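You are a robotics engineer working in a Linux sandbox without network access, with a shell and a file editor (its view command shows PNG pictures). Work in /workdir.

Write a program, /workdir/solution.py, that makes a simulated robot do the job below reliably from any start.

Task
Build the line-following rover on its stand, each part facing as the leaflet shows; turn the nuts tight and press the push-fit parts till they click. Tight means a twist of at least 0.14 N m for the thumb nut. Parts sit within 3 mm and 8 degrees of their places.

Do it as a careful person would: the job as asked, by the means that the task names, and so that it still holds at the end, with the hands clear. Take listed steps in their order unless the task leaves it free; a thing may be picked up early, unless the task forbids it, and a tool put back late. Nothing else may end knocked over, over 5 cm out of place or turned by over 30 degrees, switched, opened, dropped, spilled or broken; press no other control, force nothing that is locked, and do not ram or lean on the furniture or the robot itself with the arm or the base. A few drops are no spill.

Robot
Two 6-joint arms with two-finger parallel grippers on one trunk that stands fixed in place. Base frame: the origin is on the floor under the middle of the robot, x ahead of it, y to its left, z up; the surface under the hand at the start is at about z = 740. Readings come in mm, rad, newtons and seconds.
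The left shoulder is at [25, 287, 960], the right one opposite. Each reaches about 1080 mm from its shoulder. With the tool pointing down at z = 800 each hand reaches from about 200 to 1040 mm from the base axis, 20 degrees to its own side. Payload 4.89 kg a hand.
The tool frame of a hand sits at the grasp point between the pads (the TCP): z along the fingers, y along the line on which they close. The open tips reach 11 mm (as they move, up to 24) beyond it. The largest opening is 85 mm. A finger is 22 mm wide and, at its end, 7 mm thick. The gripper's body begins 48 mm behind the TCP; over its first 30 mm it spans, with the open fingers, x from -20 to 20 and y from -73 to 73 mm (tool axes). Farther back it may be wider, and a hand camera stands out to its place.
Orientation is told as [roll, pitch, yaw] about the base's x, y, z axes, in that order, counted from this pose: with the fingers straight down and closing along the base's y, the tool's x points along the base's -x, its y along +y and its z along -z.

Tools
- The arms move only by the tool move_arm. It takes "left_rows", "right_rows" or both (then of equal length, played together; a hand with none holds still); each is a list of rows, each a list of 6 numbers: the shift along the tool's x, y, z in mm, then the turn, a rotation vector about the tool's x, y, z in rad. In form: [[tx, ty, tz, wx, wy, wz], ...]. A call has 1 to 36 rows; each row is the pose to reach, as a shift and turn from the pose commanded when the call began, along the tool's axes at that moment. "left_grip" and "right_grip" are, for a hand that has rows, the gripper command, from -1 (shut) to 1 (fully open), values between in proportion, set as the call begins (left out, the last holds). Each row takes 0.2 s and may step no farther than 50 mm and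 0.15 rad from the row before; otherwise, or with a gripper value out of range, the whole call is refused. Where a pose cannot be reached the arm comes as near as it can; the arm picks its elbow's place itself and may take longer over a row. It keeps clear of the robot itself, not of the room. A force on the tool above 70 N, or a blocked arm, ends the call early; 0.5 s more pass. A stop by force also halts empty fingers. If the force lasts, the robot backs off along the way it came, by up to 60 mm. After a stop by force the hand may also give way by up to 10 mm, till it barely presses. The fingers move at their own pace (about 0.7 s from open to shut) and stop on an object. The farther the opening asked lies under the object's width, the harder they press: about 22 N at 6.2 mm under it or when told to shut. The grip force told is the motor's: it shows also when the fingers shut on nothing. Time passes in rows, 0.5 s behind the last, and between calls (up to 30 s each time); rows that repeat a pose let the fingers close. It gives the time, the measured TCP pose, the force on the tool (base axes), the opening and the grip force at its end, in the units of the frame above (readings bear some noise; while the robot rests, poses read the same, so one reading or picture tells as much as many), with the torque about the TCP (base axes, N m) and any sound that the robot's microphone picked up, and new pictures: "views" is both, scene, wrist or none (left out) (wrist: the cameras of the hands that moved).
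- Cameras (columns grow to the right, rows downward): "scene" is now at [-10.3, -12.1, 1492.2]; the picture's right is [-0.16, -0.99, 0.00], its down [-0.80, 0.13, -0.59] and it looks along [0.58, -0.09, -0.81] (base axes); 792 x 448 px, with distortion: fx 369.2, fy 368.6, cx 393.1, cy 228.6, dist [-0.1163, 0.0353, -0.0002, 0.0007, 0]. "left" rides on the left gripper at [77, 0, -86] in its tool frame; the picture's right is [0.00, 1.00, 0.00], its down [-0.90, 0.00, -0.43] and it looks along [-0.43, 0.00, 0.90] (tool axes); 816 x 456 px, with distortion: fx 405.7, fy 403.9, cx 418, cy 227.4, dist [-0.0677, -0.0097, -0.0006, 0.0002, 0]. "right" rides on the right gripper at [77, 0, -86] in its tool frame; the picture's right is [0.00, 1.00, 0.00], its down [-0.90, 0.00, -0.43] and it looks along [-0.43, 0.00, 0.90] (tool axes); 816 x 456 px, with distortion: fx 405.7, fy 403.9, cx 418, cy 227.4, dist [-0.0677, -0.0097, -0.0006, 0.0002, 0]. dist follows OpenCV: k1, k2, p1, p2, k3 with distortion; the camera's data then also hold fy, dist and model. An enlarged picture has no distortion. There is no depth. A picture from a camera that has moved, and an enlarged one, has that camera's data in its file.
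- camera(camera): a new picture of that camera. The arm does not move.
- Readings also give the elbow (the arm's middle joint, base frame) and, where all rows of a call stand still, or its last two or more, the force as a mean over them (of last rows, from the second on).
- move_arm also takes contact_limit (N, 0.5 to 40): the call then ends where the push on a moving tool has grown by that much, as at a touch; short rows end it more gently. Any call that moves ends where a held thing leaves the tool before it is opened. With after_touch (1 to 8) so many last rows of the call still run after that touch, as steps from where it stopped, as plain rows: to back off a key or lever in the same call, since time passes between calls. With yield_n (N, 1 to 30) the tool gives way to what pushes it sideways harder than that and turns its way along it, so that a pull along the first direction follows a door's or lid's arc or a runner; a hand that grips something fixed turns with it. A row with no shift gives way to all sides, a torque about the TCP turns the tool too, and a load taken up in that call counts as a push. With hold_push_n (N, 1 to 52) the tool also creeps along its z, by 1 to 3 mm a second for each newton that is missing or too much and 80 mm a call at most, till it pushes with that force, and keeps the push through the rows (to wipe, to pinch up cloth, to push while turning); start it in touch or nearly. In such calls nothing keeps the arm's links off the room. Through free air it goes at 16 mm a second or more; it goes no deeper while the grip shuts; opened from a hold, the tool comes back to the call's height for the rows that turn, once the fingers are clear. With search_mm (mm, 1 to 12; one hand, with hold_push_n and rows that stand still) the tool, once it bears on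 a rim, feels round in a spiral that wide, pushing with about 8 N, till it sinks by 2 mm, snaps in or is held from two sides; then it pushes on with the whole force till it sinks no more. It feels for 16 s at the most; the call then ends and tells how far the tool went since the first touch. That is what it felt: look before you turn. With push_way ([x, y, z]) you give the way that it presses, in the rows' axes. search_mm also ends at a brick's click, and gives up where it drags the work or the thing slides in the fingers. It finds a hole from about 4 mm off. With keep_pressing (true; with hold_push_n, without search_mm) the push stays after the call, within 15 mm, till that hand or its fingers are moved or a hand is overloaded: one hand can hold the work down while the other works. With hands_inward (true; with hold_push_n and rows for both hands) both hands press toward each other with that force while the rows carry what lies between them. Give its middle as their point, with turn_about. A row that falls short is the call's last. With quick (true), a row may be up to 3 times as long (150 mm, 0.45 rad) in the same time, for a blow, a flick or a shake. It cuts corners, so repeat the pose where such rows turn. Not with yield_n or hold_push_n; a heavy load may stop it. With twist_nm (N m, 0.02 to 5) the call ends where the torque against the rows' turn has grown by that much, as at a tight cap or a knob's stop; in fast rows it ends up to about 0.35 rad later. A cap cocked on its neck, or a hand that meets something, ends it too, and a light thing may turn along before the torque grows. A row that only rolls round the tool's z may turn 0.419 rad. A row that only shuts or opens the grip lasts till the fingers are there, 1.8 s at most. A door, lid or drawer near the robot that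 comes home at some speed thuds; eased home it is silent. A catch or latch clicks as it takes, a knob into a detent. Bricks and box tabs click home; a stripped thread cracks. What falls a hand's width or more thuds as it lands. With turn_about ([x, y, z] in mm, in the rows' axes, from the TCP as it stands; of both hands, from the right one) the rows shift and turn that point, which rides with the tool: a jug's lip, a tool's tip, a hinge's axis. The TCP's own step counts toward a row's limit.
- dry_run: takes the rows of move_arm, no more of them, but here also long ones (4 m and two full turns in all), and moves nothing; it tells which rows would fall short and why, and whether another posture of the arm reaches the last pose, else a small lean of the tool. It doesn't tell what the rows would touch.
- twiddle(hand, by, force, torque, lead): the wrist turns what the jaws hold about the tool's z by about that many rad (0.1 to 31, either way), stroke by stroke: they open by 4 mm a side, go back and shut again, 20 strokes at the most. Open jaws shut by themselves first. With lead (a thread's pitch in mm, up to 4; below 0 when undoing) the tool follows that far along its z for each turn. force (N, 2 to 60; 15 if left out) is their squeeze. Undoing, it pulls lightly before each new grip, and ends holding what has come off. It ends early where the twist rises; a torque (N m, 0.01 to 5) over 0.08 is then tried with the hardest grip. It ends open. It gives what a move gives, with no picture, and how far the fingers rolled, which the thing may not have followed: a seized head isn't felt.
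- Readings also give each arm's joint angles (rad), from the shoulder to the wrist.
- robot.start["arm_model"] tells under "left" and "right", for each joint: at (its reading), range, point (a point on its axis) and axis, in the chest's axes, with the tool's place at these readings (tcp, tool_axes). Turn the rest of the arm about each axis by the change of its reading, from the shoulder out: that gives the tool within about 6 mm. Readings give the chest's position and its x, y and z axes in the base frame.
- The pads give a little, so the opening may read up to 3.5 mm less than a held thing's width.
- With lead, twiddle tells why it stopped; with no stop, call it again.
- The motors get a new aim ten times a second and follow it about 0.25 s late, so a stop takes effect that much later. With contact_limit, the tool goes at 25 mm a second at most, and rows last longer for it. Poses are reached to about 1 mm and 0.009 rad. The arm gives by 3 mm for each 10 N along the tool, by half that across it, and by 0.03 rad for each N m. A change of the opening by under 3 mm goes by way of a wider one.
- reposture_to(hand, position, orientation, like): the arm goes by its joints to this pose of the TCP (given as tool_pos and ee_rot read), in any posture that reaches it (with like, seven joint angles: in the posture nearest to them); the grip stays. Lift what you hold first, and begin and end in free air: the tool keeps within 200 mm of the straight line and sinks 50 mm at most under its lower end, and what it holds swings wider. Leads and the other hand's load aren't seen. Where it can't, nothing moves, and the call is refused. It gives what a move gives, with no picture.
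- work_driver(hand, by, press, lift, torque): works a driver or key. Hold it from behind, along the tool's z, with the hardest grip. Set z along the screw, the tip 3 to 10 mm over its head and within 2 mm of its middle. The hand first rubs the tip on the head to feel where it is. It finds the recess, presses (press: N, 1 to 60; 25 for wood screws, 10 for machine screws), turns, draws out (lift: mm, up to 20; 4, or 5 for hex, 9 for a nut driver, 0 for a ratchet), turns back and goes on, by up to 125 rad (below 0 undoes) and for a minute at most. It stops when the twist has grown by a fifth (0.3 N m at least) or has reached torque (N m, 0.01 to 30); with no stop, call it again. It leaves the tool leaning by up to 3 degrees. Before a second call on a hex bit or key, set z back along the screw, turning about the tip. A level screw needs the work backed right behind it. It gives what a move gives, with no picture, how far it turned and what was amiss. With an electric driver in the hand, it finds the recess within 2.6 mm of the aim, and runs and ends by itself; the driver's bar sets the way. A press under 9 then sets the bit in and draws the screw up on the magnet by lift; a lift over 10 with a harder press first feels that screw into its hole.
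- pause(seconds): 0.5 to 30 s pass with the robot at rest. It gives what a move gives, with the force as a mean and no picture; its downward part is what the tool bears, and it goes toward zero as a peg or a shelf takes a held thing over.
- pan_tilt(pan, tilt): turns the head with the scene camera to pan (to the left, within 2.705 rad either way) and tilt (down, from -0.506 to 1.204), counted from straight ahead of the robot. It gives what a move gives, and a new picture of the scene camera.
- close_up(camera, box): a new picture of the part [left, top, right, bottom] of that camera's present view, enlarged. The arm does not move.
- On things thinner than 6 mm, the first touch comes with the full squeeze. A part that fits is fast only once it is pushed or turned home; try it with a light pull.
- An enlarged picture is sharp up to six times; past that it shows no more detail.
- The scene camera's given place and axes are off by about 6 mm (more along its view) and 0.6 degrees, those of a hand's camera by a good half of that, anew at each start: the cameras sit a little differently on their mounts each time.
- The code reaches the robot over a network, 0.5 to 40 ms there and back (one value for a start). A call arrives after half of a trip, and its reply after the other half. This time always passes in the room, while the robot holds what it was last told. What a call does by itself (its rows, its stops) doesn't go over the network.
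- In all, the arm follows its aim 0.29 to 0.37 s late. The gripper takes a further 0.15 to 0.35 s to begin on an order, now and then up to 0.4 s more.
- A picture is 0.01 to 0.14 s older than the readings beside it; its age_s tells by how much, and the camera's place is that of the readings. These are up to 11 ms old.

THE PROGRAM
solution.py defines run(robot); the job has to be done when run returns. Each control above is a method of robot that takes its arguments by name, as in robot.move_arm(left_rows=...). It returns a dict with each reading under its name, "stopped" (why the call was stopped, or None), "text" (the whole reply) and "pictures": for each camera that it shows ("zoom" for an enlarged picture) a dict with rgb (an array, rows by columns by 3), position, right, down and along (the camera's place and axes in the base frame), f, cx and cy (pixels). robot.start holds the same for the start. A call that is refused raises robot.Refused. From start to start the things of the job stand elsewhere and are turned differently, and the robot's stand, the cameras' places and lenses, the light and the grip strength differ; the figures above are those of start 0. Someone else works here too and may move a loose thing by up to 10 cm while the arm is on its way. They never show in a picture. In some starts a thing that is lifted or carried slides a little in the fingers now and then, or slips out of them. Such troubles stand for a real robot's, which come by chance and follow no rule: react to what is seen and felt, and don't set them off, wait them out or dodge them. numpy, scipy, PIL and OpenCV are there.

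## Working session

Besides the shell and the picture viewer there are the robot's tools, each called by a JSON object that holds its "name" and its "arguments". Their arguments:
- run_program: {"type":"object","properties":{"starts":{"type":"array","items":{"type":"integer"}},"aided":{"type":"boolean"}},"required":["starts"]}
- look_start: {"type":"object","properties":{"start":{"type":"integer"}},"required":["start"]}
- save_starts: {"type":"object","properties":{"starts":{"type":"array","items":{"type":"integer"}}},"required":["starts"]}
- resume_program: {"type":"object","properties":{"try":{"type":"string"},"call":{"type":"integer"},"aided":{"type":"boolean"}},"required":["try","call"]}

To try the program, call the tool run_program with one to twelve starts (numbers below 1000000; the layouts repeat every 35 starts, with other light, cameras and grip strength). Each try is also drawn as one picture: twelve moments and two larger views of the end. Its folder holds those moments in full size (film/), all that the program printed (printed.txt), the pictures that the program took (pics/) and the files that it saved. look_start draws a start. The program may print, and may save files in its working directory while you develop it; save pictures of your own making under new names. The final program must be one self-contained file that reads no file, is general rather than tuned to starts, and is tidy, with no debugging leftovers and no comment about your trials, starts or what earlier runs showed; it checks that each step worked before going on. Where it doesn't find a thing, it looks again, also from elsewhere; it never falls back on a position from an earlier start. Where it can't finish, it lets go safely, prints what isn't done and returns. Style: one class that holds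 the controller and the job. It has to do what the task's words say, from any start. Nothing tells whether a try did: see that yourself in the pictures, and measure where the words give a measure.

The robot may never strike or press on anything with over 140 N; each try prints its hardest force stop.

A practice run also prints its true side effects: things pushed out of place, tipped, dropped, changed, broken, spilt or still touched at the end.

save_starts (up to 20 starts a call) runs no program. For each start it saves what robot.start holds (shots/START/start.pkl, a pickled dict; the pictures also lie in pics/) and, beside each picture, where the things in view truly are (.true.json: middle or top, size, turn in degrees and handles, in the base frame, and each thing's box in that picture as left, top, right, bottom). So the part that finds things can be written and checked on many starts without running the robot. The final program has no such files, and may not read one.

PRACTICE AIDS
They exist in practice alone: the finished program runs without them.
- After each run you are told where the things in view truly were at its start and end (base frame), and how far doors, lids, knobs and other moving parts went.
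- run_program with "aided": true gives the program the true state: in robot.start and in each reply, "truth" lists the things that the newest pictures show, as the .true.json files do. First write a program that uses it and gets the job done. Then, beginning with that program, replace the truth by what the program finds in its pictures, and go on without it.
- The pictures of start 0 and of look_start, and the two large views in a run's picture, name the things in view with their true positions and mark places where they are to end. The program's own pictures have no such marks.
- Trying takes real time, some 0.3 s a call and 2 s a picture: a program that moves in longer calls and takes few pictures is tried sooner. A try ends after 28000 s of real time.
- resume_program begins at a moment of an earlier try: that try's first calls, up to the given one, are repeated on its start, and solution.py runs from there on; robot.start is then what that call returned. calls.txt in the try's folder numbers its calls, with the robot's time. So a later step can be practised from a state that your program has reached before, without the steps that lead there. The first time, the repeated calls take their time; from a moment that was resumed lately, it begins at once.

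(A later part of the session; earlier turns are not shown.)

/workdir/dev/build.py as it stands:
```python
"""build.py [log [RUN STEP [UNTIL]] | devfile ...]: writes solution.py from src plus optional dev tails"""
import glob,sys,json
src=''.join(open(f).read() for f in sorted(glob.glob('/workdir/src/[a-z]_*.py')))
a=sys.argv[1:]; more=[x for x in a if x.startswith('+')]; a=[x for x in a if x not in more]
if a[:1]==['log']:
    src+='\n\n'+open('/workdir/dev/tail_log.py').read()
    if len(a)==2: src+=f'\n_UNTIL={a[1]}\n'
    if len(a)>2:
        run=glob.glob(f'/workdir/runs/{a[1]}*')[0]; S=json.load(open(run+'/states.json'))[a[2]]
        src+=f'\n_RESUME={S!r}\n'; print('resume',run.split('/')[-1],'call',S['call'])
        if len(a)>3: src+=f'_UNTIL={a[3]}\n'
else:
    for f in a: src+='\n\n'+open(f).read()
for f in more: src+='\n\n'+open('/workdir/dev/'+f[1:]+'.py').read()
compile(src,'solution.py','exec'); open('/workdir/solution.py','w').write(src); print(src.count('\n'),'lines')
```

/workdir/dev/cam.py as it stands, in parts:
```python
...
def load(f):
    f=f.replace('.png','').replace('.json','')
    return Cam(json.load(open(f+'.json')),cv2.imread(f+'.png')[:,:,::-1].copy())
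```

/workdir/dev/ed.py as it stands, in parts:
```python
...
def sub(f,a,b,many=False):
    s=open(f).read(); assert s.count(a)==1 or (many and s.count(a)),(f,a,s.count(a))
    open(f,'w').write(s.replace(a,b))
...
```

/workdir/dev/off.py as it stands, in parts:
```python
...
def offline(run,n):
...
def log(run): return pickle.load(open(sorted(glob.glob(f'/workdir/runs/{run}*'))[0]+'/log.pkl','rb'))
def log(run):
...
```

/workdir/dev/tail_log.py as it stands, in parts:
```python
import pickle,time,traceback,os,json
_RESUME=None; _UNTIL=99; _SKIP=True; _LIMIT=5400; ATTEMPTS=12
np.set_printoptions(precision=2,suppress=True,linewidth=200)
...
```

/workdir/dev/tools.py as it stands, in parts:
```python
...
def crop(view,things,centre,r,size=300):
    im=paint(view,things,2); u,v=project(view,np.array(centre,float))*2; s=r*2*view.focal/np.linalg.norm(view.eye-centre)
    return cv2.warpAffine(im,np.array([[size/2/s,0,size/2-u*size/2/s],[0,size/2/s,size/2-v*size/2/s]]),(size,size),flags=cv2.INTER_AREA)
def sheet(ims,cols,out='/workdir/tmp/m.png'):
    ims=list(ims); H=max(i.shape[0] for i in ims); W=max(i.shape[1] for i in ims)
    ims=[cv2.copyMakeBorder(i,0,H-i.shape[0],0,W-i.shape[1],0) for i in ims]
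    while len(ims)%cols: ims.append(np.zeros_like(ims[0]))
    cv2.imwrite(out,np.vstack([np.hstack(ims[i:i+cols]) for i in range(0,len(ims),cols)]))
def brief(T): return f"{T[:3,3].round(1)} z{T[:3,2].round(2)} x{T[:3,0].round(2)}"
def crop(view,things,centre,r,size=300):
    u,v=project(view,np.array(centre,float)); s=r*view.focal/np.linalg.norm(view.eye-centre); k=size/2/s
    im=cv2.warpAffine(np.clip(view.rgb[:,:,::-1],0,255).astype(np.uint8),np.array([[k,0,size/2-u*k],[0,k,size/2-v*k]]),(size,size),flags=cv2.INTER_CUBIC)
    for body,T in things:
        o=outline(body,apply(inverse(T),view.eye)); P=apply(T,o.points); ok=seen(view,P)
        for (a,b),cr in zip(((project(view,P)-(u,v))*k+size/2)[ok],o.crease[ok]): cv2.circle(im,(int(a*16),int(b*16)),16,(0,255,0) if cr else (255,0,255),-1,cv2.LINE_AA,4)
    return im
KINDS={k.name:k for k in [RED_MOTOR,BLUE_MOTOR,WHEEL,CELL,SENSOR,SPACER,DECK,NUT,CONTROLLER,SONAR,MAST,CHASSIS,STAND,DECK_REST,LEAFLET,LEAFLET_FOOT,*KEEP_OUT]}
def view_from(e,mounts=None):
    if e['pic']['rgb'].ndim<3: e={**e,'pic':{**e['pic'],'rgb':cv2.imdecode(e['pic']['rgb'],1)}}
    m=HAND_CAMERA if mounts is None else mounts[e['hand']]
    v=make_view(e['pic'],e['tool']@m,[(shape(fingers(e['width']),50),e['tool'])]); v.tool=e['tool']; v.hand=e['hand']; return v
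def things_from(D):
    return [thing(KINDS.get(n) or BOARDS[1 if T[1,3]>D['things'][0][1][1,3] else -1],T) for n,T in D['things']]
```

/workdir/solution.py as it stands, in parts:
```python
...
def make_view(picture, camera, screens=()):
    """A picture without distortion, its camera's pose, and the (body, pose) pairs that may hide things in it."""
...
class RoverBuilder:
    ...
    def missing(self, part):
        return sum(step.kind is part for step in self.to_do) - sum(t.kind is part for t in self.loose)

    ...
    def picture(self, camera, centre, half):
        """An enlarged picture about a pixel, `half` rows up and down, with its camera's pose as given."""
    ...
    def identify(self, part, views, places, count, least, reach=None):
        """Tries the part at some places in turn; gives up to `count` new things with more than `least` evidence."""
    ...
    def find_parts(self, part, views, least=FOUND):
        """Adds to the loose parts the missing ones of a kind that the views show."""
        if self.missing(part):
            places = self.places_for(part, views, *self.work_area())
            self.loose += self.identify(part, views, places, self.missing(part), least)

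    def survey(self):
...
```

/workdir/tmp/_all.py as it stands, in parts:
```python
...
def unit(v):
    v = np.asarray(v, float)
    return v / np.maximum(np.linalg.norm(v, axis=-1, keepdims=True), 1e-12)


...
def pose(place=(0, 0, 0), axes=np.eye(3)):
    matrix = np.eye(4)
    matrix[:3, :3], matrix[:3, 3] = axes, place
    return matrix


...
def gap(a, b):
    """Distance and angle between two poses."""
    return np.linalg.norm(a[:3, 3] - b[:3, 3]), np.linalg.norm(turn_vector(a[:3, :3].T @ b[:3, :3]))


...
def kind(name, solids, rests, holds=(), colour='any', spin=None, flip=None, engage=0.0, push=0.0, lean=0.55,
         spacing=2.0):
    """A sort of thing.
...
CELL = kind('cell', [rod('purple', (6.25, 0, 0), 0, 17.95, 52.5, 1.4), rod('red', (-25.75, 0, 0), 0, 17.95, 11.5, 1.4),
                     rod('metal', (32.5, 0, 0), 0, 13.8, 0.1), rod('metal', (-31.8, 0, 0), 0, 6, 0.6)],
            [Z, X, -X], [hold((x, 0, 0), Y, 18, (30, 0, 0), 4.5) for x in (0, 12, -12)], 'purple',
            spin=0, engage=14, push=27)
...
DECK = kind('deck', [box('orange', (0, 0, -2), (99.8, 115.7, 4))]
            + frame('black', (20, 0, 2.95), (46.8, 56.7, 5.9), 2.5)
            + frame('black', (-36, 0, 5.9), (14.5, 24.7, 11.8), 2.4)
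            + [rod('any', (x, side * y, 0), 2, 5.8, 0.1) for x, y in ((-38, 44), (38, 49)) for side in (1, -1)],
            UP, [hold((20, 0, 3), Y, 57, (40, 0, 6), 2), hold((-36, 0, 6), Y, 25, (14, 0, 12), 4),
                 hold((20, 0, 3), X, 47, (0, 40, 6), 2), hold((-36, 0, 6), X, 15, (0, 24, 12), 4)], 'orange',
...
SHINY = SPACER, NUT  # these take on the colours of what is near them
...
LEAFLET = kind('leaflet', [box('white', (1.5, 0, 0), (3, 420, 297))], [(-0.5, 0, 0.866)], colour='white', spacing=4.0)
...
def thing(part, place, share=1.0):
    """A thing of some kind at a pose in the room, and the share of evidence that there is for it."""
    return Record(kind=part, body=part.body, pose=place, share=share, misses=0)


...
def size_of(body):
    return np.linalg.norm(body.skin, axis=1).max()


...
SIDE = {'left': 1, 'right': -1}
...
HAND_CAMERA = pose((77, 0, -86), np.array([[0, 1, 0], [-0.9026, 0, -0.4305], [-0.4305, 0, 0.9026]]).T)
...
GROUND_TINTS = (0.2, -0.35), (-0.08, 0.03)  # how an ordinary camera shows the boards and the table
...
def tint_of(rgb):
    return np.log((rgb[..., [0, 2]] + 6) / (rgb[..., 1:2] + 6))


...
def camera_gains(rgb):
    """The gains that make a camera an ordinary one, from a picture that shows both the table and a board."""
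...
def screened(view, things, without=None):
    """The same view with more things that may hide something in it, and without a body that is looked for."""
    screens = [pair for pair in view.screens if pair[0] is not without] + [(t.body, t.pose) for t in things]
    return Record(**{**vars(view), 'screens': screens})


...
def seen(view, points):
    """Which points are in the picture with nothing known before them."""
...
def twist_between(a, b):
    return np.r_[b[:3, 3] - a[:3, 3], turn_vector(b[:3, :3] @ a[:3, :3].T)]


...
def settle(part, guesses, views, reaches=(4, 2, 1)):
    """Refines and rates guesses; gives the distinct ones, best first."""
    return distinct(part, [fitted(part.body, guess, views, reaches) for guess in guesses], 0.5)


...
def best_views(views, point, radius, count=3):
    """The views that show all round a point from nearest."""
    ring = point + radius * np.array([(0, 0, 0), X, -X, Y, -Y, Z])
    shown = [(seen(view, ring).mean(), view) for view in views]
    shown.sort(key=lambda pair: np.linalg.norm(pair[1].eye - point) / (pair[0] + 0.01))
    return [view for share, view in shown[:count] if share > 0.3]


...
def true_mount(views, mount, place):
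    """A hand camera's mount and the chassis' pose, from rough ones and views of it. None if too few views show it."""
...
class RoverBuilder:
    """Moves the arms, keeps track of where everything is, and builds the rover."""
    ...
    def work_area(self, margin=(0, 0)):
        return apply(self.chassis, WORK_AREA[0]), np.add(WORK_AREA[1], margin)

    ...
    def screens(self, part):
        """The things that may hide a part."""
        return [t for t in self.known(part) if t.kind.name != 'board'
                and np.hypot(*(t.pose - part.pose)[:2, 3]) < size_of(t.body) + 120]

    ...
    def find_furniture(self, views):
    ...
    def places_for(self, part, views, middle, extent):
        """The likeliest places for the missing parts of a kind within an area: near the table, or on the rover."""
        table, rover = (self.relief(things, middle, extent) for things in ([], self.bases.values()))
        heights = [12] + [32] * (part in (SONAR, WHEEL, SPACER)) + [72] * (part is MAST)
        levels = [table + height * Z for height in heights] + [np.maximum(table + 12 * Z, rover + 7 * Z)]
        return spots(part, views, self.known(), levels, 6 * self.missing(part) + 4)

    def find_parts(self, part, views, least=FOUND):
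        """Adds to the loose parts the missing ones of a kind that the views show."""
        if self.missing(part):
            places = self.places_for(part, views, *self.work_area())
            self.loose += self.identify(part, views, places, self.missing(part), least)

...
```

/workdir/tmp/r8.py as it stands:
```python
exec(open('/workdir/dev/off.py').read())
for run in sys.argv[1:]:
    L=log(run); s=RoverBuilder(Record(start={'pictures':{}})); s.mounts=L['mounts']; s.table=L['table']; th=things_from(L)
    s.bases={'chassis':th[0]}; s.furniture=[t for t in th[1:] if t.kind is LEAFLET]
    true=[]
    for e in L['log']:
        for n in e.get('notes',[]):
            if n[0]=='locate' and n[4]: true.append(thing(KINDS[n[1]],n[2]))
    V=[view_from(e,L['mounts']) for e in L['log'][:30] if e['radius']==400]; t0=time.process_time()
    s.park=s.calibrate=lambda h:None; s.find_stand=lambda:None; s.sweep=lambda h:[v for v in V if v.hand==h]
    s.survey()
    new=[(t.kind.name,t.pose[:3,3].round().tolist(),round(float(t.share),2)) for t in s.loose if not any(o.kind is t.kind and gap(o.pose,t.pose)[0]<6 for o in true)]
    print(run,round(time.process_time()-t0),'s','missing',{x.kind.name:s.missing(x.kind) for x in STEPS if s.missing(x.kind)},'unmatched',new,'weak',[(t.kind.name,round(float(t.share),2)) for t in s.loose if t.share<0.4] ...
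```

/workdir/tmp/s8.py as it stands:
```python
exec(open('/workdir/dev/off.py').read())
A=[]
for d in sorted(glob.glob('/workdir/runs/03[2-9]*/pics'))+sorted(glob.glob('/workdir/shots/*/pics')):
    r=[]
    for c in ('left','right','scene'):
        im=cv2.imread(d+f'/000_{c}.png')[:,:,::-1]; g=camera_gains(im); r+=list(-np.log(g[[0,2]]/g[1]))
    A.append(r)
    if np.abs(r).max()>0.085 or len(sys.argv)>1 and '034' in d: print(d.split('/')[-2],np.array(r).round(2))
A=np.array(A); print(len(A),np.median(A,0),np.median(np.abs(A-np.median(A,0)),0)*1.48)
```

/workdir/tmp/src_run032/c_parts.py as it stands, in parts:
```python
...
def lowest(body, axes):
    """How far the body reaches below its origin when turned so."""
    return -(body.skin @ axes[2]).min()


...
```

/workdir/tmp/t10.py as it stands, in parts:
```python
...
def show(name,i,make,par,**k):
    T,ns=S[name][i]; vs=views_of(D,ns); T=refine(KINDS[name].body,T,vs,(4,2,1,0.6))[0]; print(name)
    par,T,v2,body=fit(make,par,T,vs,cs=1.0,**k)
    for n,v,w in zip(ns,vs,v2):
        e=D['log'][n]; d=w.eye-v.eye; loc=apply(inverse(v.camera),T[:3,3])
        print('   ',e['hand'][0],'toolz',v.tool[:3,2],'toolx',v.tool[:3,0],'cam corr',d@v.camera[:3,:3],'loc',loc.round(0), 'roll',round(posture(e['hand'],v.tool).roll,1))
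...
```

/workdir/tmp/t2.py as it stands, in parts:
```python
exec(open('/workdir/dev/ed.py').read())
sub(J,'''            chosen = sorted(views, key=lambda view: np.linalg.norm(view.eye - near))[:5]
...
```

```bash
cd /workdir; sed -n 19,88p runs/034_start97/trace.txt | cut -c1-190
```

```text
[ 405s c128] == 2 wheel
[ 416s c134]  locate wheel True [690.   96.2 775.5] z[-0.04 -0.01  1.  ] x[-1.    0.   -0.04] moved [0.67 0.01] views [40, 41] share 0.42 
[ 416s c134]  plan  left w 56 open 69 cost 0.0 take z [ 0.    0.01 -1.  ] goal [763.2  14.1 797.3] z[-0.  0. -1.] x[ 0. -1. -0.] spare 217
[ 416s c134]  PROD wheel ('left', '[763.1  37.8 803.7] z[ 0.   -0.29 -0.96] x[ 0.   -0.96  0.29]') share 0.42
[ 424s c143]  take w 54.6 [ 0.65  0.    0.28  0.11 -0.17 -0.07] view 42
[ 430s c146]  aim held [ 0.05 -0.02  0.13  0.    0.47  0.09] base [ 0.06 -0.02 -0.12 -0.11  0.05 -0.16] view 43
[ 444s c159]    adv 2.7 [ 0.4 15.   1.3] 14.6:0!touch 14.5:0 13.5:-0 10.3:1!touch 9.9:2 9.6:3 9.2:3 9.3:1 [1.4 9.3 1.6] F [0.7, 1.5, 0.8] w 54.6
[ 445s c160]  aim held [-0.05  0.    0.03  0.   -0.11  0.02] base [ 0.71 -1.24  0.24  0.08 -0.1  -1.25] view 44
[ 457s c170]    adv 2.7 [ 0.3 14.6  0.8] 12.7:1(-0,0,2)!touch 12.7:1 12.3:3(-2,-0,3) 12.3:2(-1,-0,3) [ 0.7 12.3  1.1] F [-0.9, 2.8, 2.5] w 54.6
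[ 459s c171]  aim held [ 0.01  0.01  0.01 -0.    0.03 -0.  ] base [ 0.13 -0.09 -0.03 -0.07 -0.02 -0.04] view 45
[ 471s c181]    adv 2.7 [ 0.6 14.4  0.9] 12.8:0(1,0,2)!touch 12.5:2 12.1:4(-2,-0,1) 12.4:1 [ 0.4 12.4  1.1] F [-0.2, 0.7, 0.2] w 54.6
[ 472s c182]  aim held [-0.02 -0.    0.02  0.   -0.02  0.01] base [-0.19 -0.   -0.03 -0.06 -0.   -0.04] view 46
[ 486s c193]    adv 2.7 [-0.3 14.8  1.2] 13.0:0!touch 12.8:2 12.7:3 12.6:3 12.8:1 [-0.4 12.8  1.3] F [0.3, 0.9, 0.6] w 54.6
[ 488s c194]  aim held [ 0.02 -0.01 -0.02 -0.   -0.03 -0.04] base [-0.06  0.04  0.04 -0.03 -0.03 -0.02] view 47
[ 502s c205]    adv 2.7 [ 1.  14.   0.8] 12.5:0(-0,-0,2)!touch 12.4:0 12.1:3(-3,-0,2) 11.8:4 12.0:2 [ 1.  12.   0.7] F [0.1, 1.5, -0.2] w 54.6
[ 504s c206]  aim held [ 0.01  0.02 -0.18  0.   -1.33 -0.  ] base [ 0.21  0.06 -0.02 -0.04  0.01 -0.01] view 48
[ 517s c217]    adv 2.7 [ 0.4 14.6  1.1] 12.8:2(-1,0,4)!touch 12.6:2(-2,-0,4) 12.6:2(-0,0,3) 12.0:4(-0,0,3) 12.1:2(0,0,3) [ 0.3 12.1  1.1] F [0.7, 2.1, 3.2] w 54.6
[ 520s c218]  aim held [-0.    0.01 -0.02 -0.   -0.04  0.  ] base [-0.08 -0.18  0.06 -0.02 -0.06 -0.05] view 49
[ 531s c228]    adv 2.7 [-1.1 14.7  0.7] 14.2:-0(0,0,1)!touch 13.9:0(-1,-0,2) 13.1:1 12.6:0!pop!touch [-0.5 12.6  1.1] F [-0.2, 0.3, 0.1] w 54.6
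[ 531s c228]  INSERT FAILED
[ 536s c231]    . {'contact_limit': 3} d [-44.  225.5  -8.8] F [-0.4, 0.4, 0.6] w 54.6 ['touch']
[ 538s c233]  put down ('wheel', '[721.8 233.  775. ] z[-0.  0.  1.] x[-1.    0.02 -0.  ]')
[ 538s c233]  PROD red motor ('right', '[753.3 -19.3 819.2] z[ 0. -0. -1.] x[-1.    0.02 -0.  ]') share -0.08
[ 546s c239]    adv 22 [ 1.2 -0.4 16.9] -0.9:1!snap!touch [ 0.4  0.1 -0.9] F [-0.4, 0.8, 0.9] w 0.2
[ 556s c247]  locate wheel True [722.1 232.9 775.2] z[ 0.24 -0.01  0.97] x[-0.97  0.01  0.24] moved [0.35 0.01] views [50, 51] share 0.56 
[ 556s c247]  plan  left w 56 open 69 cost 0.0 take z [ 0.    0.01 -1.  ] goal [765.9  10.6 797.3] z[ 0. -0. -1.] x[ 0.02  1.   -0.  ] spare 238
[ 556s c247]  PROD wheel ('left', '[766.4  34.3 803.6] z[-0.   -0.3  -0.95] x[-0.02 -0.95  0.3 ]') share 0.56
[ 566s c256]  take w 54.9 [ 0.05  0.   -0.15 -0.17  0.27 -0.02] view 52
[ 571s c259]  aim held [-0.11 -0.07 -0.45 -0.   -0.27 -0.  ] base [-0.02  0.54 -0.1  -0.03  0.07  0.15] view 53
[ 581s c268]    adv 2.7 [ 0.9 14.6  0.9] 11.7:1(-0,0,3)!touch 11.6:3 11.6:2 9.9:1!pop [0.6 9.9 1.2] F [-1.2, 0.4, -0.3] w 54.9
[ 581s c268]  INSERT FAILED
[ 587s c271]    . {'contact_limit': 3} d [-41.8 227.8  -8.3] F [0.8, 0.5, 0.1] w 54.9 ['touch']
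[ 588s c273]  put down ('wheel', '[723.9 236.1 775.3] z[-0.01  0.    1.  ] x[-1.    0.02 -0.01]')
[ 588s c273]  PROD red motor ('right', '[753.2 -18.6 819. ] z[ 0. -0. -1.] x[-1.    0.02 -0.  ]') share 0.28
[ 597s c279]    adv 22 [ 1.9  0.8 16.2] -0.7:1!snap!touch [ 0.1  1.  -0.7] F [-0.7, 0.9, 1.1] w 0.0
[ 608s c287]  locate wheel True [724.  237.1 775.9] z[ 0.12 -0.01  0.99] x[-0.99  0.02  0.12] moved [1.18 0.01] views [54, 55] share 0.59 
[ 608s c287]  plan  left w 56 open 69 cost 0.0 take z [-0.01 -0.25 -0.97] goal [765.8  14.8 796.6] z[-0.   -0.26 -0.97] x[-0.02 -0.96  0.26] spare 238
[ 608s c287]  PROD wheel ('left', '[766.2  35.  803.4] z[-0.   -0.3  -0.95] x[-0.02 -0.95  0.3 ]') share 0.59
[ 616s c297]  take w 54.7 [ 0.05  0.   -1.07  0.29 -0.24 -0.23] view 56
[ 622s c300]  aim held [ 0.04 -0.    0.42 -0.09  0.22  0.34] base [-0.06 -0.32 -0.01 -0.03  0.01 -0.2 ] view 57
[ 633s c310]    adv 2.7 [-0.  15.2  1.1] 12.0:0!touch 12.1:1 12.0:3 11.5:5(-0,0,2) 11.6:1(-0,0,2) [ 0.2 11.6  1.2] F [-0.6, 0.9, 2.4] w 54.7
[ 635s c311]  aim held [-0.07 -0.01  0.1  -0.01 -0.19  0.04] base [-0.23 -0.04 -0.09 -0.02  0.07  0.08] view 58
[ 646s c322]    adv 2.7 [-0.1 14.4  1.2] 12.4:0!touch 12.4:1 12.0:3 11.1:3 11.2:1 [ 0.5 11.2  0.8] F [0.4, 1.2, -0.6] w 54.7
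[ 648s c323]  aim held [-0.12 -0.    0.14  0.01 -1.54 -0.05] base [-0.    0.13 -0.01 -0.02  0.02 -0.02] view 59
[ 660s c335]    adv 2.7 [ 0.9 14.   0.7] 12.3:-0!touch 12.3:1 12.0:2 11.9:3 11.9:3 12.1:1 [ 1.  12.1  1. ] F [0.3, 0.8, -0.4] w 54.7
[ 661s c336]  aim held [-0.06 -0.    0.08 -0.01  0.06  0.02] base [ 0.3   0.03  0.01  0.01  0.02 -0.01] view 60
[ 672s c347]    adv 2.7 [-0.2 14.8  0.6] 12.5:-0(0,0,3)!touch 12.3:2(1,0,5) 12.2:2(0,0,3) 12.2:2(1,-0,3) 11.9:4(2,-0,1) 11.8:2(1,-0,2) [-0.8 11.8  0.7] F [1.8, 2.4, 2.0] w 54.7
[ 674s c348]  aim held [ 0.04 -0.   -0.17  0.01 -0.41 -0.02] base [-0.52  0.2   0.07  0.08 -0.01 -0.03] view 61
[ 684s c359]    adv 2.7 [ 1.1 14.3  0.6] 11.9:-0!touch 12.0:-0 11.0:2 10.8:3 9.5:2!pop [1.9 9.5 0.2] F [0.1, 0.1, 0.5] w 54.7
[ 684s c359]  INSERT FAILED
[ 690s c362]    . {'contact_limit': 3} d [-42.7 227.2  -8.8] F [0.6, 0.2, -0.2] w 54.7 ['touch']
[ 692s c364]  put down ('wheel', '[722.8 235.3 774.6] z[-0.  0.  1.] x[-1.    0.02 -0.  ]')
[ 692s c364]  PROD red motor ('right', '[752.9 -18.8 818.8] z[-0. -0. -1.] x[-1.    0.02  0.  ]') share 0.15
[ 700s c370]    adv 22 [ 0.2 -1.3 14.6] -0.5:2!snap!touch [-0.4  0.1 -0.5] F [-1.2, 0.2, 1.9] w 0.1
[ 710s c378]  locate wheel True [722.9 236.1 775.9] z[ 0.03 -0.01  1.  ] x[-1.    0.02  0.03] moved [1.55 0.01] views [62, 63] share 0.6 
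[ 710s c378]  plan  left w 56 open 69 cost 0.0 take z [-0.   -0.25 -0.97] goal [765.6  14.5 796.5] z[-0.01 -0.26 -0.97] x[ 0.02  0.96 -0.26] spare 239
[ 711s c378]  PROD wheel ('left', '[766.   34.8 803.2] z[-0.01 -0.3  -0.95] x[ 0.02  0.95 -0.3 ]') share 0.6
[ 718s c385]  take w 55.0 [-0.51  0.   -0.13 -0.11  0.09  0.03] view 64
[ 723s c388]  aim held [ 0.05 -0.    0.56  0.01 -0.61  0.03] base [ 0.46  0.4  -0.38  0.36  0.02  0.2 ] view 65
[ 730s c394]    adv 2.7 [ 0.8 14.5  1.4] 5.7:1(2,-0,14) [ 0.6  5.7 -0.5] F [2.2, 0.8, 14.0] w 55.0
[ 731s c395]  aim held [ 0.29  0.01 -1.04 -0.03  1.91 -0.13] base [ 0.26  0.7   0.1   0.07 -0.04 -0.25] view 66
[ 732s c396]    adv 4.5 [0.  5.5 0.4] 3.5:2(4,-0,13) [-0.1  3.5  0.3] F [4.1, 1.8, 12.8] w 55.0
[ 736s c400]  PROD red motor ('right', '[753.3 -18.9 818.4] z[-0.  0. -1.] x[-1.    0.02  0.  ]') share -0.16
[ 758s c421]    adv 22 [ 2.4 -2.9 12. ] -0.1:0!touch -0.1:4 -0.2:7(-3,-1,0) -0.2:6 -0.2:8(-1,-1,-0) -0.2:10(-2,-1,-0) -0.2:13 -0.3:15(-3,-1,-0) -0.3:15 -0.4:19(-3,0,0) -0.4:21 -0.4:22 -0.3:1
[ 759s c423]  PROD blue motor ('right', '[ 751.6 -104.9  818.1] z[-0.  0. -1.] x[-1.    0.02  0.  ]') share -0.16
[ 776s c441]    adv 22 [-1.3  1.  15.5] 0.1:1!touch 0.1:2 0.1:5 -0.0:7 -0.0:9(-2,-1,-0) -0.0:11(-2,-1,-0) -0.1:15(-3,-1,-0) -0.1:16 -0.1:18(-1,-1,-0) -0.2:20(-1,-2,-0) -0.4:21 -0.4:24(0,-2,-
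[ 777s c443]  PROD wheel ('left', '[766.3  34.8 803.1] z[-0.01 -0.29 -0.96] x[ 0.02  0.96 -0.29]') share -0.16
[ 785s c448]    adv 4.5 [ 1.2 16.1 -1.9] 0.2:-1!snap!touch [ 0.4  0.2 -0.3] F [-0.5, -1.0, 0.6] w 0.2
[ 792s c455]  seated view 69 [ 0.59  0.08  0.17  0.1  -0.   -1.3 ] share 0.22 owed 0 base [-0.21 -0.09  0.01 -0.19 -0.01 -0.1 ]
[ 792s c455] == 3 wheel
```

```bash
cd /workdir; export OMP_NUM_THREADS=1; cat > tmp/t4.py <<'E'
exec(open('/workdir/dev/off.py').read())
for run in sys.argv[1:]:
    L=log(run); C=things_from(L)[0].pose
    for h in SIDE:
        V=[view_from(e) for e in L['log'][:30] if e['radius']==200 and e['hand']==h]
        m,c=true_mount(V,HAND_CAMERA,C)
        print(run,h,len(V),'vs run',twist_between(L['mounts'][h],m)*[1,1,1,57.3,57.3,57.3],c[:3,3])
E
python tmp/t4.py 034_start97 034_start95 030_start38; (NOGAIN=1 python tmp/r8.py 030_start38 > tmp/o1.txt 2>&1 &)
```

```text
034_start97 left 7 vs run [ 0.   -0.05  0.01  0.   -0.   -0.03] [685.04 -59.97 771.7 ]
034_start97 right 7 vs run [-0.03  0.03  0.    0.    0.01  0.01] [684.97 -59.94 771.83]
034_start95 left 7 vs run [ 0.01  0.02 -0.01 -0.   -0.    0.01] [734.97  90.15 771.97]
034_start95 right 7 vs run [-0.    0.02  0.03  0.    0.    0.01] [734.97  90.25 771.86]
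030_start38 left 7 vs run [ 0.06 -0.08  0.04 -0.01 -0.02 -0.03] [735.05 139.88 772.1 ]
030_start38 right 7 vs run [-0.01  0.01 -0.    0.    0.   -0.  ] [734.88 140.11 772.37]
```

{"name": "save_starts", "arguments": {"starts": [1020,1021,1022,1023,1024,1025,1026,1027,1028,1029,1030,1031,1032,1033,1034,1035,1036,1037,1038,1039]}}

```text
shots/1020: start.pkl, pics/000_scene.true.json, pics/000_right.true.json, pics/000_left.true.json
shots/1021: start.pkl, pics/000_scene.true.json, pics/000_right.true.json, pics/000_left.true.json
shots/1022: start.pkl, pics/000_scene.true.json, pics/000_right.true.json, pics/000_left.true.json
shots/1023: start.pkl, pics/000_scene.true.json, pics/000_right.true.json, pics/000_left.true.json
shots/1024: start.pkl, pics/000_scene.true.json, pics/000_right.true.json, pics/000_left.true.json
shots/1025: start.pkl, pics/000_scene.true.json, pics/000_right.true.json, pics/000_left.true.json
shots/1026: start.pkl, pics/000_scene.true.json, pics/000_right.true.json, pics/000_left.true.json
shots/1027: start.pkl, pics/000_scene.true.json, pics/000_right.true.json, pics/000_left.true.json
shots/1028: start.pkl, pics/000_scene.true.json, pics/000_right.true.json, pics/000_left.true.json
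shots/1029: start.pkl, pics/000_scene.true.json, pics/000_right.true.json, pics/000_left.true.json
shots/1030: start.pkl, pics/000_scene.true.json, pics/000_right.true.json, pics/000_left.true.json
shots/1031: start.pkl, pics/000_scene.true.json, pics/000_right.true.json, pics/000_left.true.json
shots/1032: start.pkl, pics/000_scene.true.json, pics/000_right.true.json, pics/000_left.true.json
shots/1033: start.pkl, pics/000_scene.true.json, pics/000_right.true.json, pics/000_left.true.json
shots/1034: start.pkl, pics/000_scene.true.json, pics/000_right.true.json, pics/000_left.true.json
shots/1035: start.pkl, pics/000_scene.true.json, pics/000_right.true.json, pics/000_left.true.json
shots/1036: start.pkl, pics/000_scene.true.json, pics/000_right.true.json, pics/000_left.true.json
shots/1037: start.pkl, pics/000_scene.true.json, pics/000_right.true.json, pics/000_left.true.json
shots/1038: start.pkl, pics/000_scene.true.json, pics/000_right.true.json, pics/000_left.true.json
shots/1039: start.pkl, pics/000_scene.true.json, pics/000_right.true.json, pics/000_left.true.json
```

```bash
cd /workdir; cat tmp/o1.txt
```

```text
030_start38 36 s missing {} unmatched [('spacer', [839.0, 515.0, 758.0], 0.32), ('spacer', [567.0, 506.0, 757.0], 0.14)] weak [('spacer', 0.32), ('spacer', 0.3), ('spacer', 0.26), ('spacer', 0.14)] rest True
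```

```bash
cd /workdir; export OMP_NUM_THREADS=1; python tmp/s8.py; cat > tmp/t5.py <<'E'
exec(open('/workdir/dev/off.py').read())
rows=[]
for d in sorted(glob.glob('/workdir/runs/03[2-9]*/pics'))+sorted(glob.glob('/workdir/shots/*/pics')):
    for c in ('left','right','scene'):
        im=cv2.imread(d+f'/000_{c}.png')[:,:,::-1].astype(np.float32); g=camera_gains(im); b=cv2.GaussianBlur(im,(0,0),2)
        tab=(np.linalg.norm(tint_of(b*g)-GROUND_TINTS[1],axis=2)<0.04)&(b.mean(2)>40); tab=cv2.erode(tab.astype(np.uint8),np.ones((9,9)))>0
        grey=im.mean(2); gr=lambda s:np.percentile(np.hypot(*np.gradient(cv2.GaussianBlur(grey,(0,0),s))),99.7)
        rows.append((d.split('/')[-2],c,np.median(b[tab].mean(1)),(cv2.GaussianBlur(im,(0,0),0.7)-b)[tab].std(),gr(0.7)/gr(2.5),(im.max(2)>250).mean()))
for k,name in ((2,'table brightness'),(3,'noise'),(4,'sharpness'),(5,'clipped')):
  for cams in (('left','right'),('scene',)):
    r=sorted([x for x in rows if x[1] in cams],key=lambda x:x[k]); f=lambda x:f'{x[0]}/{x[1][0]}:{x[k]:.2f}'
    print(name,cams,'low',*map(f,r[:4]),'| median',f'{r[len(r)//2][k]:.2f}','| high',*map(f,r[-5:]))
E
python tmp/t5.py; cat > tmp/t6.py <<'E'
exec(open('/workdir/dev/off.py').read())
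L=log('034_start97'); s=RoverBuilder(Record(start={'pictures':{}})); s.mounts=L['mounts']; s.table=L['table']; th=things_from(L)
s.bases={'chassis':th[0]}; s.furniture=[t for t in th[1:] if t.kind is LEAFLET]
V=[view_from(e,L['mounts']) for e in L['log'][:30] if e['radius']==400]; s.find_furniture(V); s.find_parts(DECK,V)
pl=s.places_for(CELL,V,*s.work_area()); print(pl[:3]); s.find_parts(CELL,V); ims=[]
for t in s.loose[1:]:
    print(brief(t.pose),t.share)
    p=min(pl,key=lambda p:np.linalg.norm(p-t.pose[:3,3]))
    ch=best_views([screened(v,s.screens(t)) for v in V],p,30); ims+=[crop(v,[(t.body,t.pose)],t.pose[:3,3],70,400) for v in ch]; print([v.eye.round() for v in ch])
L=log('030_start38'); V=[view_from(e,L['mounts']) for e in L['log'][:30] if e['radius']==400]
ims+=[cv2.resize(v.rgb[:,200:656,::-1],(400,400)) for v in V[10:16]]
sheet(ims,3)
E
python tmp/t6.py
```

```text
034_start97 [ 0.2  -0.13  0.02 -0.03  0.09 -0.08]
1006 [-0.08  0.09 -0.05  0.06 -0.07  0.05]
1012 [-0.    0.05 -0.07  0.09 -0.15  0.14]
1027 [-0.06  0.05 -0.05  0.05 -0.09  0.06]
17 [-0.07  0.07 -0.1   0.07 -0.06  0.04]
90 [-0.01  0.01 -0.    0.   -0.01 -0.  ] [0.04 0.03 0.03 0.03 0.03 0.03]
table brightness ('left', 'right') low 12/l:128.16 7/r:130.72 3/r:133.04 1034/l:134.07 | median 167.19 | high 034_start91/r:203.71 034_start97/r:208.09 17/r:209.67 034_start92/r:214.32 032_start81/r:222.28
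table brightness ('scene',) low 033_start82/s:122.01 1012/s:128.65 1019/s:133.89 10/s:134.22 | median 160.62 | high 034_start93/s:182.93 1030/s:185.65 032_start81/s:185.83 13/s:198.00 1038/s:201.63
noise ('left', 'right') low 032_start76/r:0.49 1008/r:0.52 14/r:0.53 12/l:0.53 | median 0.78 | high 1009/l:1.74 033_start87/l:1.79 15/l:1.96 11/l:2.04 1025/l:2.46
noise ('scene',) low 033_start73/s:0.57 034_start97/s:0.66 034_start92/s:0.66 14/s:0.66 | median 0.87 | high 1012/s:1.30 15/s:1.35 1010/s:1.50 033_start103/s:1.52 1021/s:1.67
sharpness ('left', 'right') low 1010/r:1.84 12/l:1.87 1033/r:1.90 1004/r:1.93 | median 2.30 | high 1013/r:2.71 19/r:2.71 1036/l:2.73 1024/l:2.73 1035/l:2.78
sharpness ('scene',) low 1016/s:2.31 032_start74/s:2.31 1030/s:2.34 1007/s:2.35 | median 2.62 | high 1004/s:2.90 2/s:2.91 032_start70/s:2.92 034_start92/s:2.93 1037/s:2.94
clipped ('left', 'right') low 032_start71/r:0.00 032_start76/l:0.00 032_start77/l:0.00 033_start103/l:0.00 | median 0.01 | high 032_start81/r:0.18 034_start92/r:0.20 034_start97/r:0.21 1030/l:0.23 034_start97/l:0.29
clipped ('scene',) low 033_start82/s:0.00 033_start89/s:0.00 1006/s:0.00 1015/s:0.00 | median 0.02 | high 034_start90/s:0.10 1000/s:0.11 1007/s:0.12 13/s:0.13 034_start93/s:0.14
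[array([890.78, 248.24, 751.71]), array([775.78,  33.24, 751.71])]
[775.2  30.5 740.4] z[-0.1  -0.17  0.98] x[0.99 0.08 0.11] 0.8980629302674041
[array([729.,  79., 976.]), array([ 686.,   82., 1033.]), array([ 667.,   81., 1062.])]
[896.7 238.1 748.1] z[0.01 0.   1.  ] x[-0.38  0.92  0.  ] 0.6943382860943742
[array([ 809.,  292., 1032.]), array([729.,  79., 976.]), array([ 682.,  293., 1030.])]
```

View /workdir/tmp/m.png

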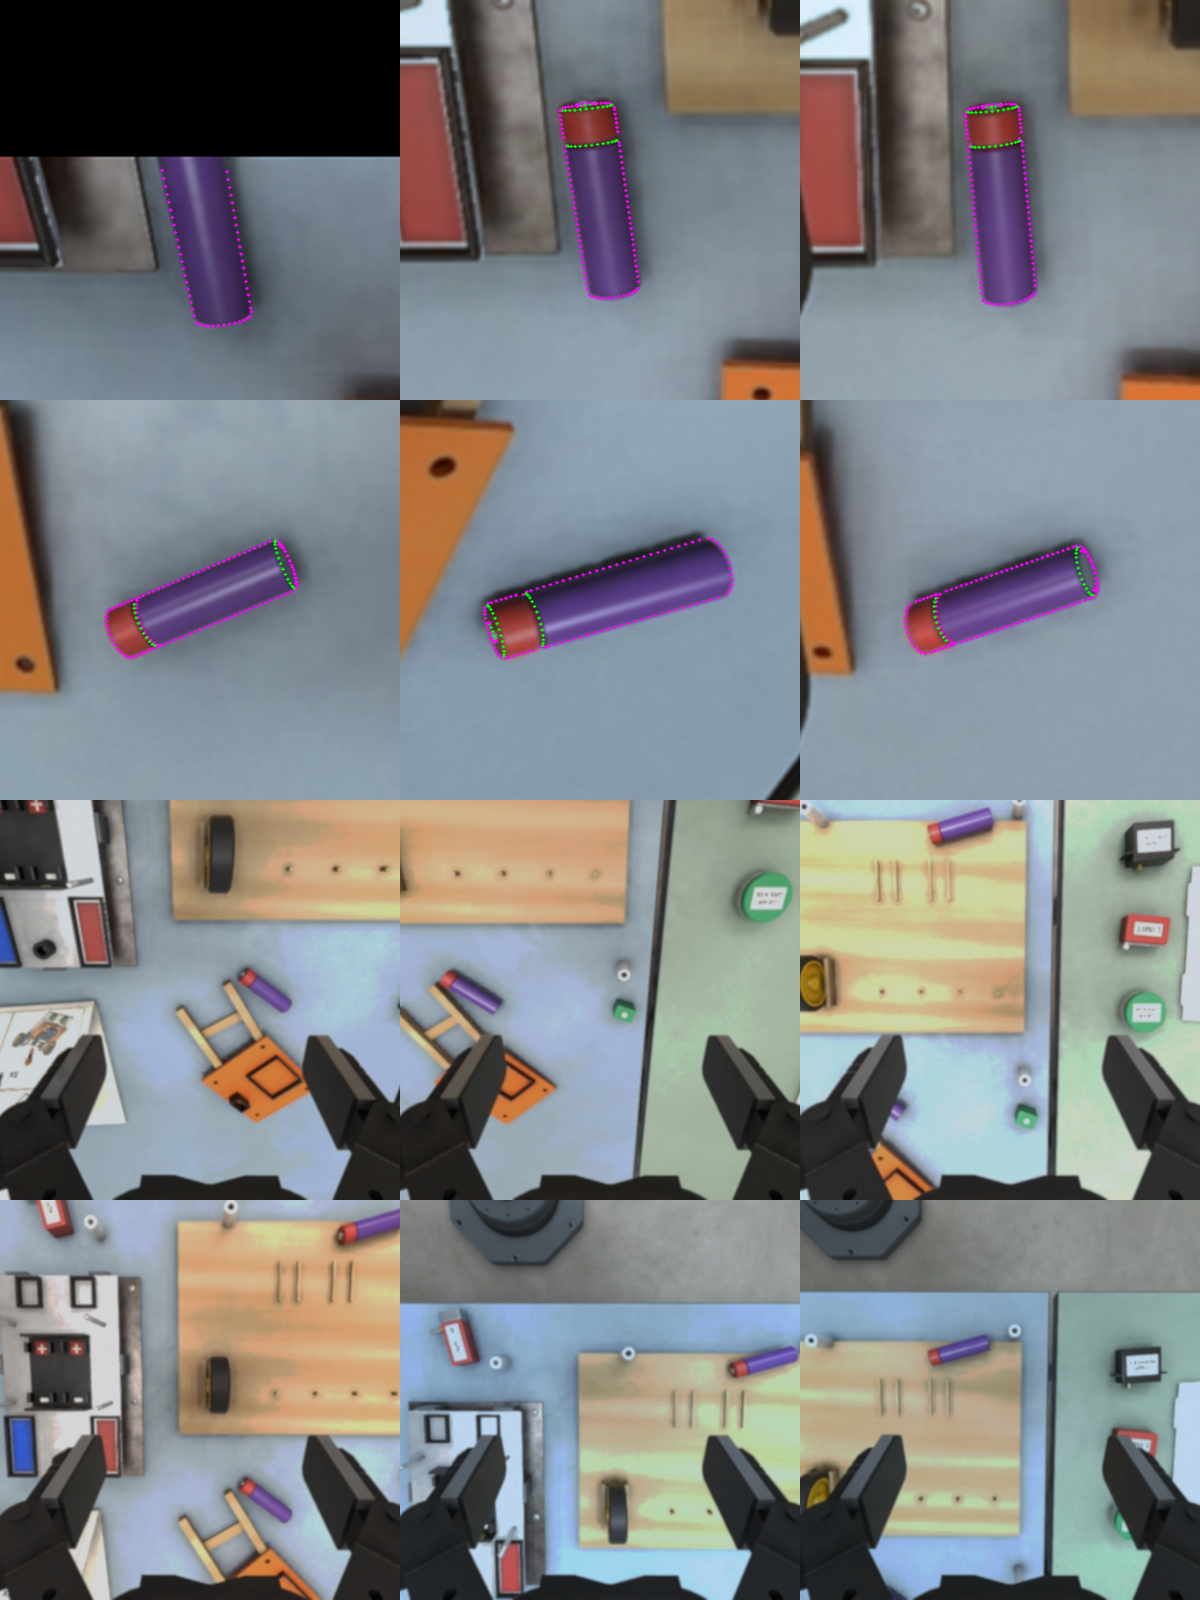

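```bash
cd /workdir; export OMP_NUM_THREADS=1; cat > tmp/t7.py <<'E'
exec(open('/workdir/dev/off.py').read())
import inspect
def varied(views, point, radius, count=3):
    ring = point + radius * np.array([(0, 0, 0), X, -X, Y, -Y, Z])
    shown = [(seen(view, ring).mean(), view) for view in views]
    options, chosen = [(np.linalg.norm(view.eye - point) / share, view) for share, view in shown if share > 0.3], []
    def cost(option):
        alike = sum(unit(option[1].eye - point) @ unit(view.eye - point) > 0.98 for view in chosen)
        return option[0] * (1 + alike)
    while options and len(chosen) < count:
        options.sort(key=cost)
        chosen.append(options.pop(0)[1])
    return chosen
E={'old':[],'new':[]}
for run in [r for r in json.load(open('/workdir/tmp/runs.json')) if r>'032'][int(sys.argv[1])::2]:
    L=log(run); s=offline(run,0); true=[]
    for e in L['log']:
        for n in e.get('notes',[]):
            if n[0]=='locate' and n[4]: true.append(thing(KINDS[n[1]],n[2]))
    V=[view_from(e,L['mounts']) for e in L['log'][:30] if e['radius']==400]
    for t in s.loose:
        o=[o for o in true if o.kind is t.kind and gap(o.pose,t.pose)[0]<14]
        if not o: continue
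        o=o[0]; vs=[screened(v,s.screens(t)) for v in V]; r=[]
        for name,f in (('old',best_views),('new',varied)):
            ch=f(vs,t.pose[:3,3],min(size_of(t.body),30)); fit=settle(t.kind,[t.pose],ch)[0]; E[name].append((gap(fit.pose,o.pose)[0],fit.share,t.kind in SHINY)); r.append(E[name][-1][:2])
        if max(r[0][0],r[1][0])>4 or r[1][1]<0.2: print(run,t.kind.name,np.round(r,2).tolist())
for k,v in E.items():
    v=np.array(v); print(k,len(v),np.percentile(v[:,0],(50,90,97,100)),np.percentile(v[v[:,2]>0,1],(2,10,50)),np.percentile(v[v[:,2]==0,1],(2,10,50)))
E
(python tmp/t7.py 0 > tmp/o0.txt 2>&1 & python tmp/t7.py 1 > tmp/o1.txt 2>&1; wait); cat tmp/o0.txt tmp/o1.txt
```

```text
033_start87 thumb nut [[5.36, 0.48], [5.44, 0.7]]
033_start89 thumb nut [[2.54, 0.52], [4.09, 0.53]]
034_start120 spacer [[4.3, 0.45], [0.3, 0.4]]
034_start86 thumb nut [[6.93, 0.7], [4.95, 0.16]]
old 300 [0.72 1.37 2.53 6.93] [0.29 0.39 0.56] [0.53 0.61 0.7 ]
new 300 [0.67 1.32 1.82 5.44] [0.32 0.42 0.56] [0.53 0.6  0.69]
032_start74 thumb nut [[3.71, 0.53], [4.62, 0.51]]
033_start83 thumb nut [[4.84, 0.49], [4.8, 0.48]]
033_start85 thumb nut [[4.48, 0.63], [3.9, 0.61]]
033_start85 thumb nut [[4.15, 0.47], [4.52, 0.5]]
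034_start97 deck [[4.91, 0.28], [5.1, 0.17]]
old 295 [0.74 1.53 2.41 4.91] [0.29 0.38 0.59] [0.48 0.58 0.7 ]
new 295 [0.72 1.48 2.22 5.1 ] [0.31 0.39 0.59] [0.48 0.58 0.68]
```

```bash
cd /workdir; cat > tmp/t8.py <<'E'
exec(open('/workdir/dev/ed.py').read())
sub(J,'''        """Adds to the loose parts the missing ones of a kind that the views show."""
        if self.missing(part):
            places = self.places_for(part, views, *self.work_area())
            self.loose += self.identify(part, views, places, self.missing(part), least)
''','''        """Adds to the loose parts the missing ones of a kind that the views show, none lower than the table."""
        if self.missing(part):
            places = self.places_for(part, views, *self.work_area())
            for found in self.identify(part, views, places, self.missing(part), least):
                found.pose[2, 3] = max(found.pose[2, 3], self.table + lowest(part.body, found.pose[:3, :3]))
                self.loose.append(found)
''')
E
python tmp/t8.py; sed -i 's/_SKIP=True/_SKIP=False/' dev/tail_log.py; grep -n "_SKIP" dev/tail_log.py | cut -c1-200; sed -n 175,193p src/c_parts.py; export OMP_NUM_THREADS=1; python tmp/r8.py 034_start97; python tmp/q9.py; awk 'length>120' src/*.py; python dev/build.py log; cat > tmp/t9.py <<'E'
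import pickle,importlib.util,os
os.chdir('/tmp')
sp=importlib.util.spec_from_file_location('s','/workdir/solution.py'); m=importlib.util.module_from_spec(sp); sp.loader.exec_module(m)
st=pickle.load(open('/workdir/shots/1012/start.pkl','rb')); print(list(st['pictures']))
r=m.Record(start=st,close_up=lambda camera,box:{'pictures':{'zoom':st['pictures'][camera]}})
b=m.RoverBuilder(r); print(b.gains); v=m.make_view(*b.picture('scene',m.np.array([400,200]),100)); print(v.rgb.dtype,v.lab.dtype,v.rgb.mean((0,1)))
E
python tmp/t9.py
```

```text
2:_RESUME=None; _UNTIL=99; _SKIP=False; _LIMIT=5400; ATTEMPTS=12
131:            if not _SKIP: raise
135:        return ok or (_SKIP and step.kind is not DECK)


def lowest(body, axes):
    """How far the body reaches below its origin when turned so."""
    return -(body.skin @ axes[2]).min()


def thing(part, place, share=1.0):
    """A thing of some kind at a pose in the room, and the share of evidence that there is for it."""
    return Record(kind=part, body=part.body, pose=place, share=share, misses=0)


def overlap(part, place, other, margin=0.0):
    """The share of a part's core that is within a margin of another thing when the part is at a pose."""
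    return (distance(other.body.solids, apply(inverse(other.pose) @ place, part.core)) < margin).mean()


def size_of(body):
    return np.linalg.norm(body.skin, axis=1).max()
034_start97 62 s missing {} unmatched [('cell', [775.0, 30.0, 752.0], 0.9), ('spacer', [791.0, 249.0, 755.0], 0.32)] weak [('spacer', 0.32), ('thumb nut', 0.26)] rest True
unused ['run', '__init__']
undefined set()
unread fields {None, 'pull'}
self attrs undefined set()
2267 lines
['scene', 'right', 'left']
{'scene': array([1.16, 1.  , 0.86], dtype=float32), 'right': array([1.08, 1.01, 0.92], dtype=float32), 'left': array([1.02, 1.02, 0.96], dtype=float32)}
uint8 float32 [111.23 119.51 122.03]
```

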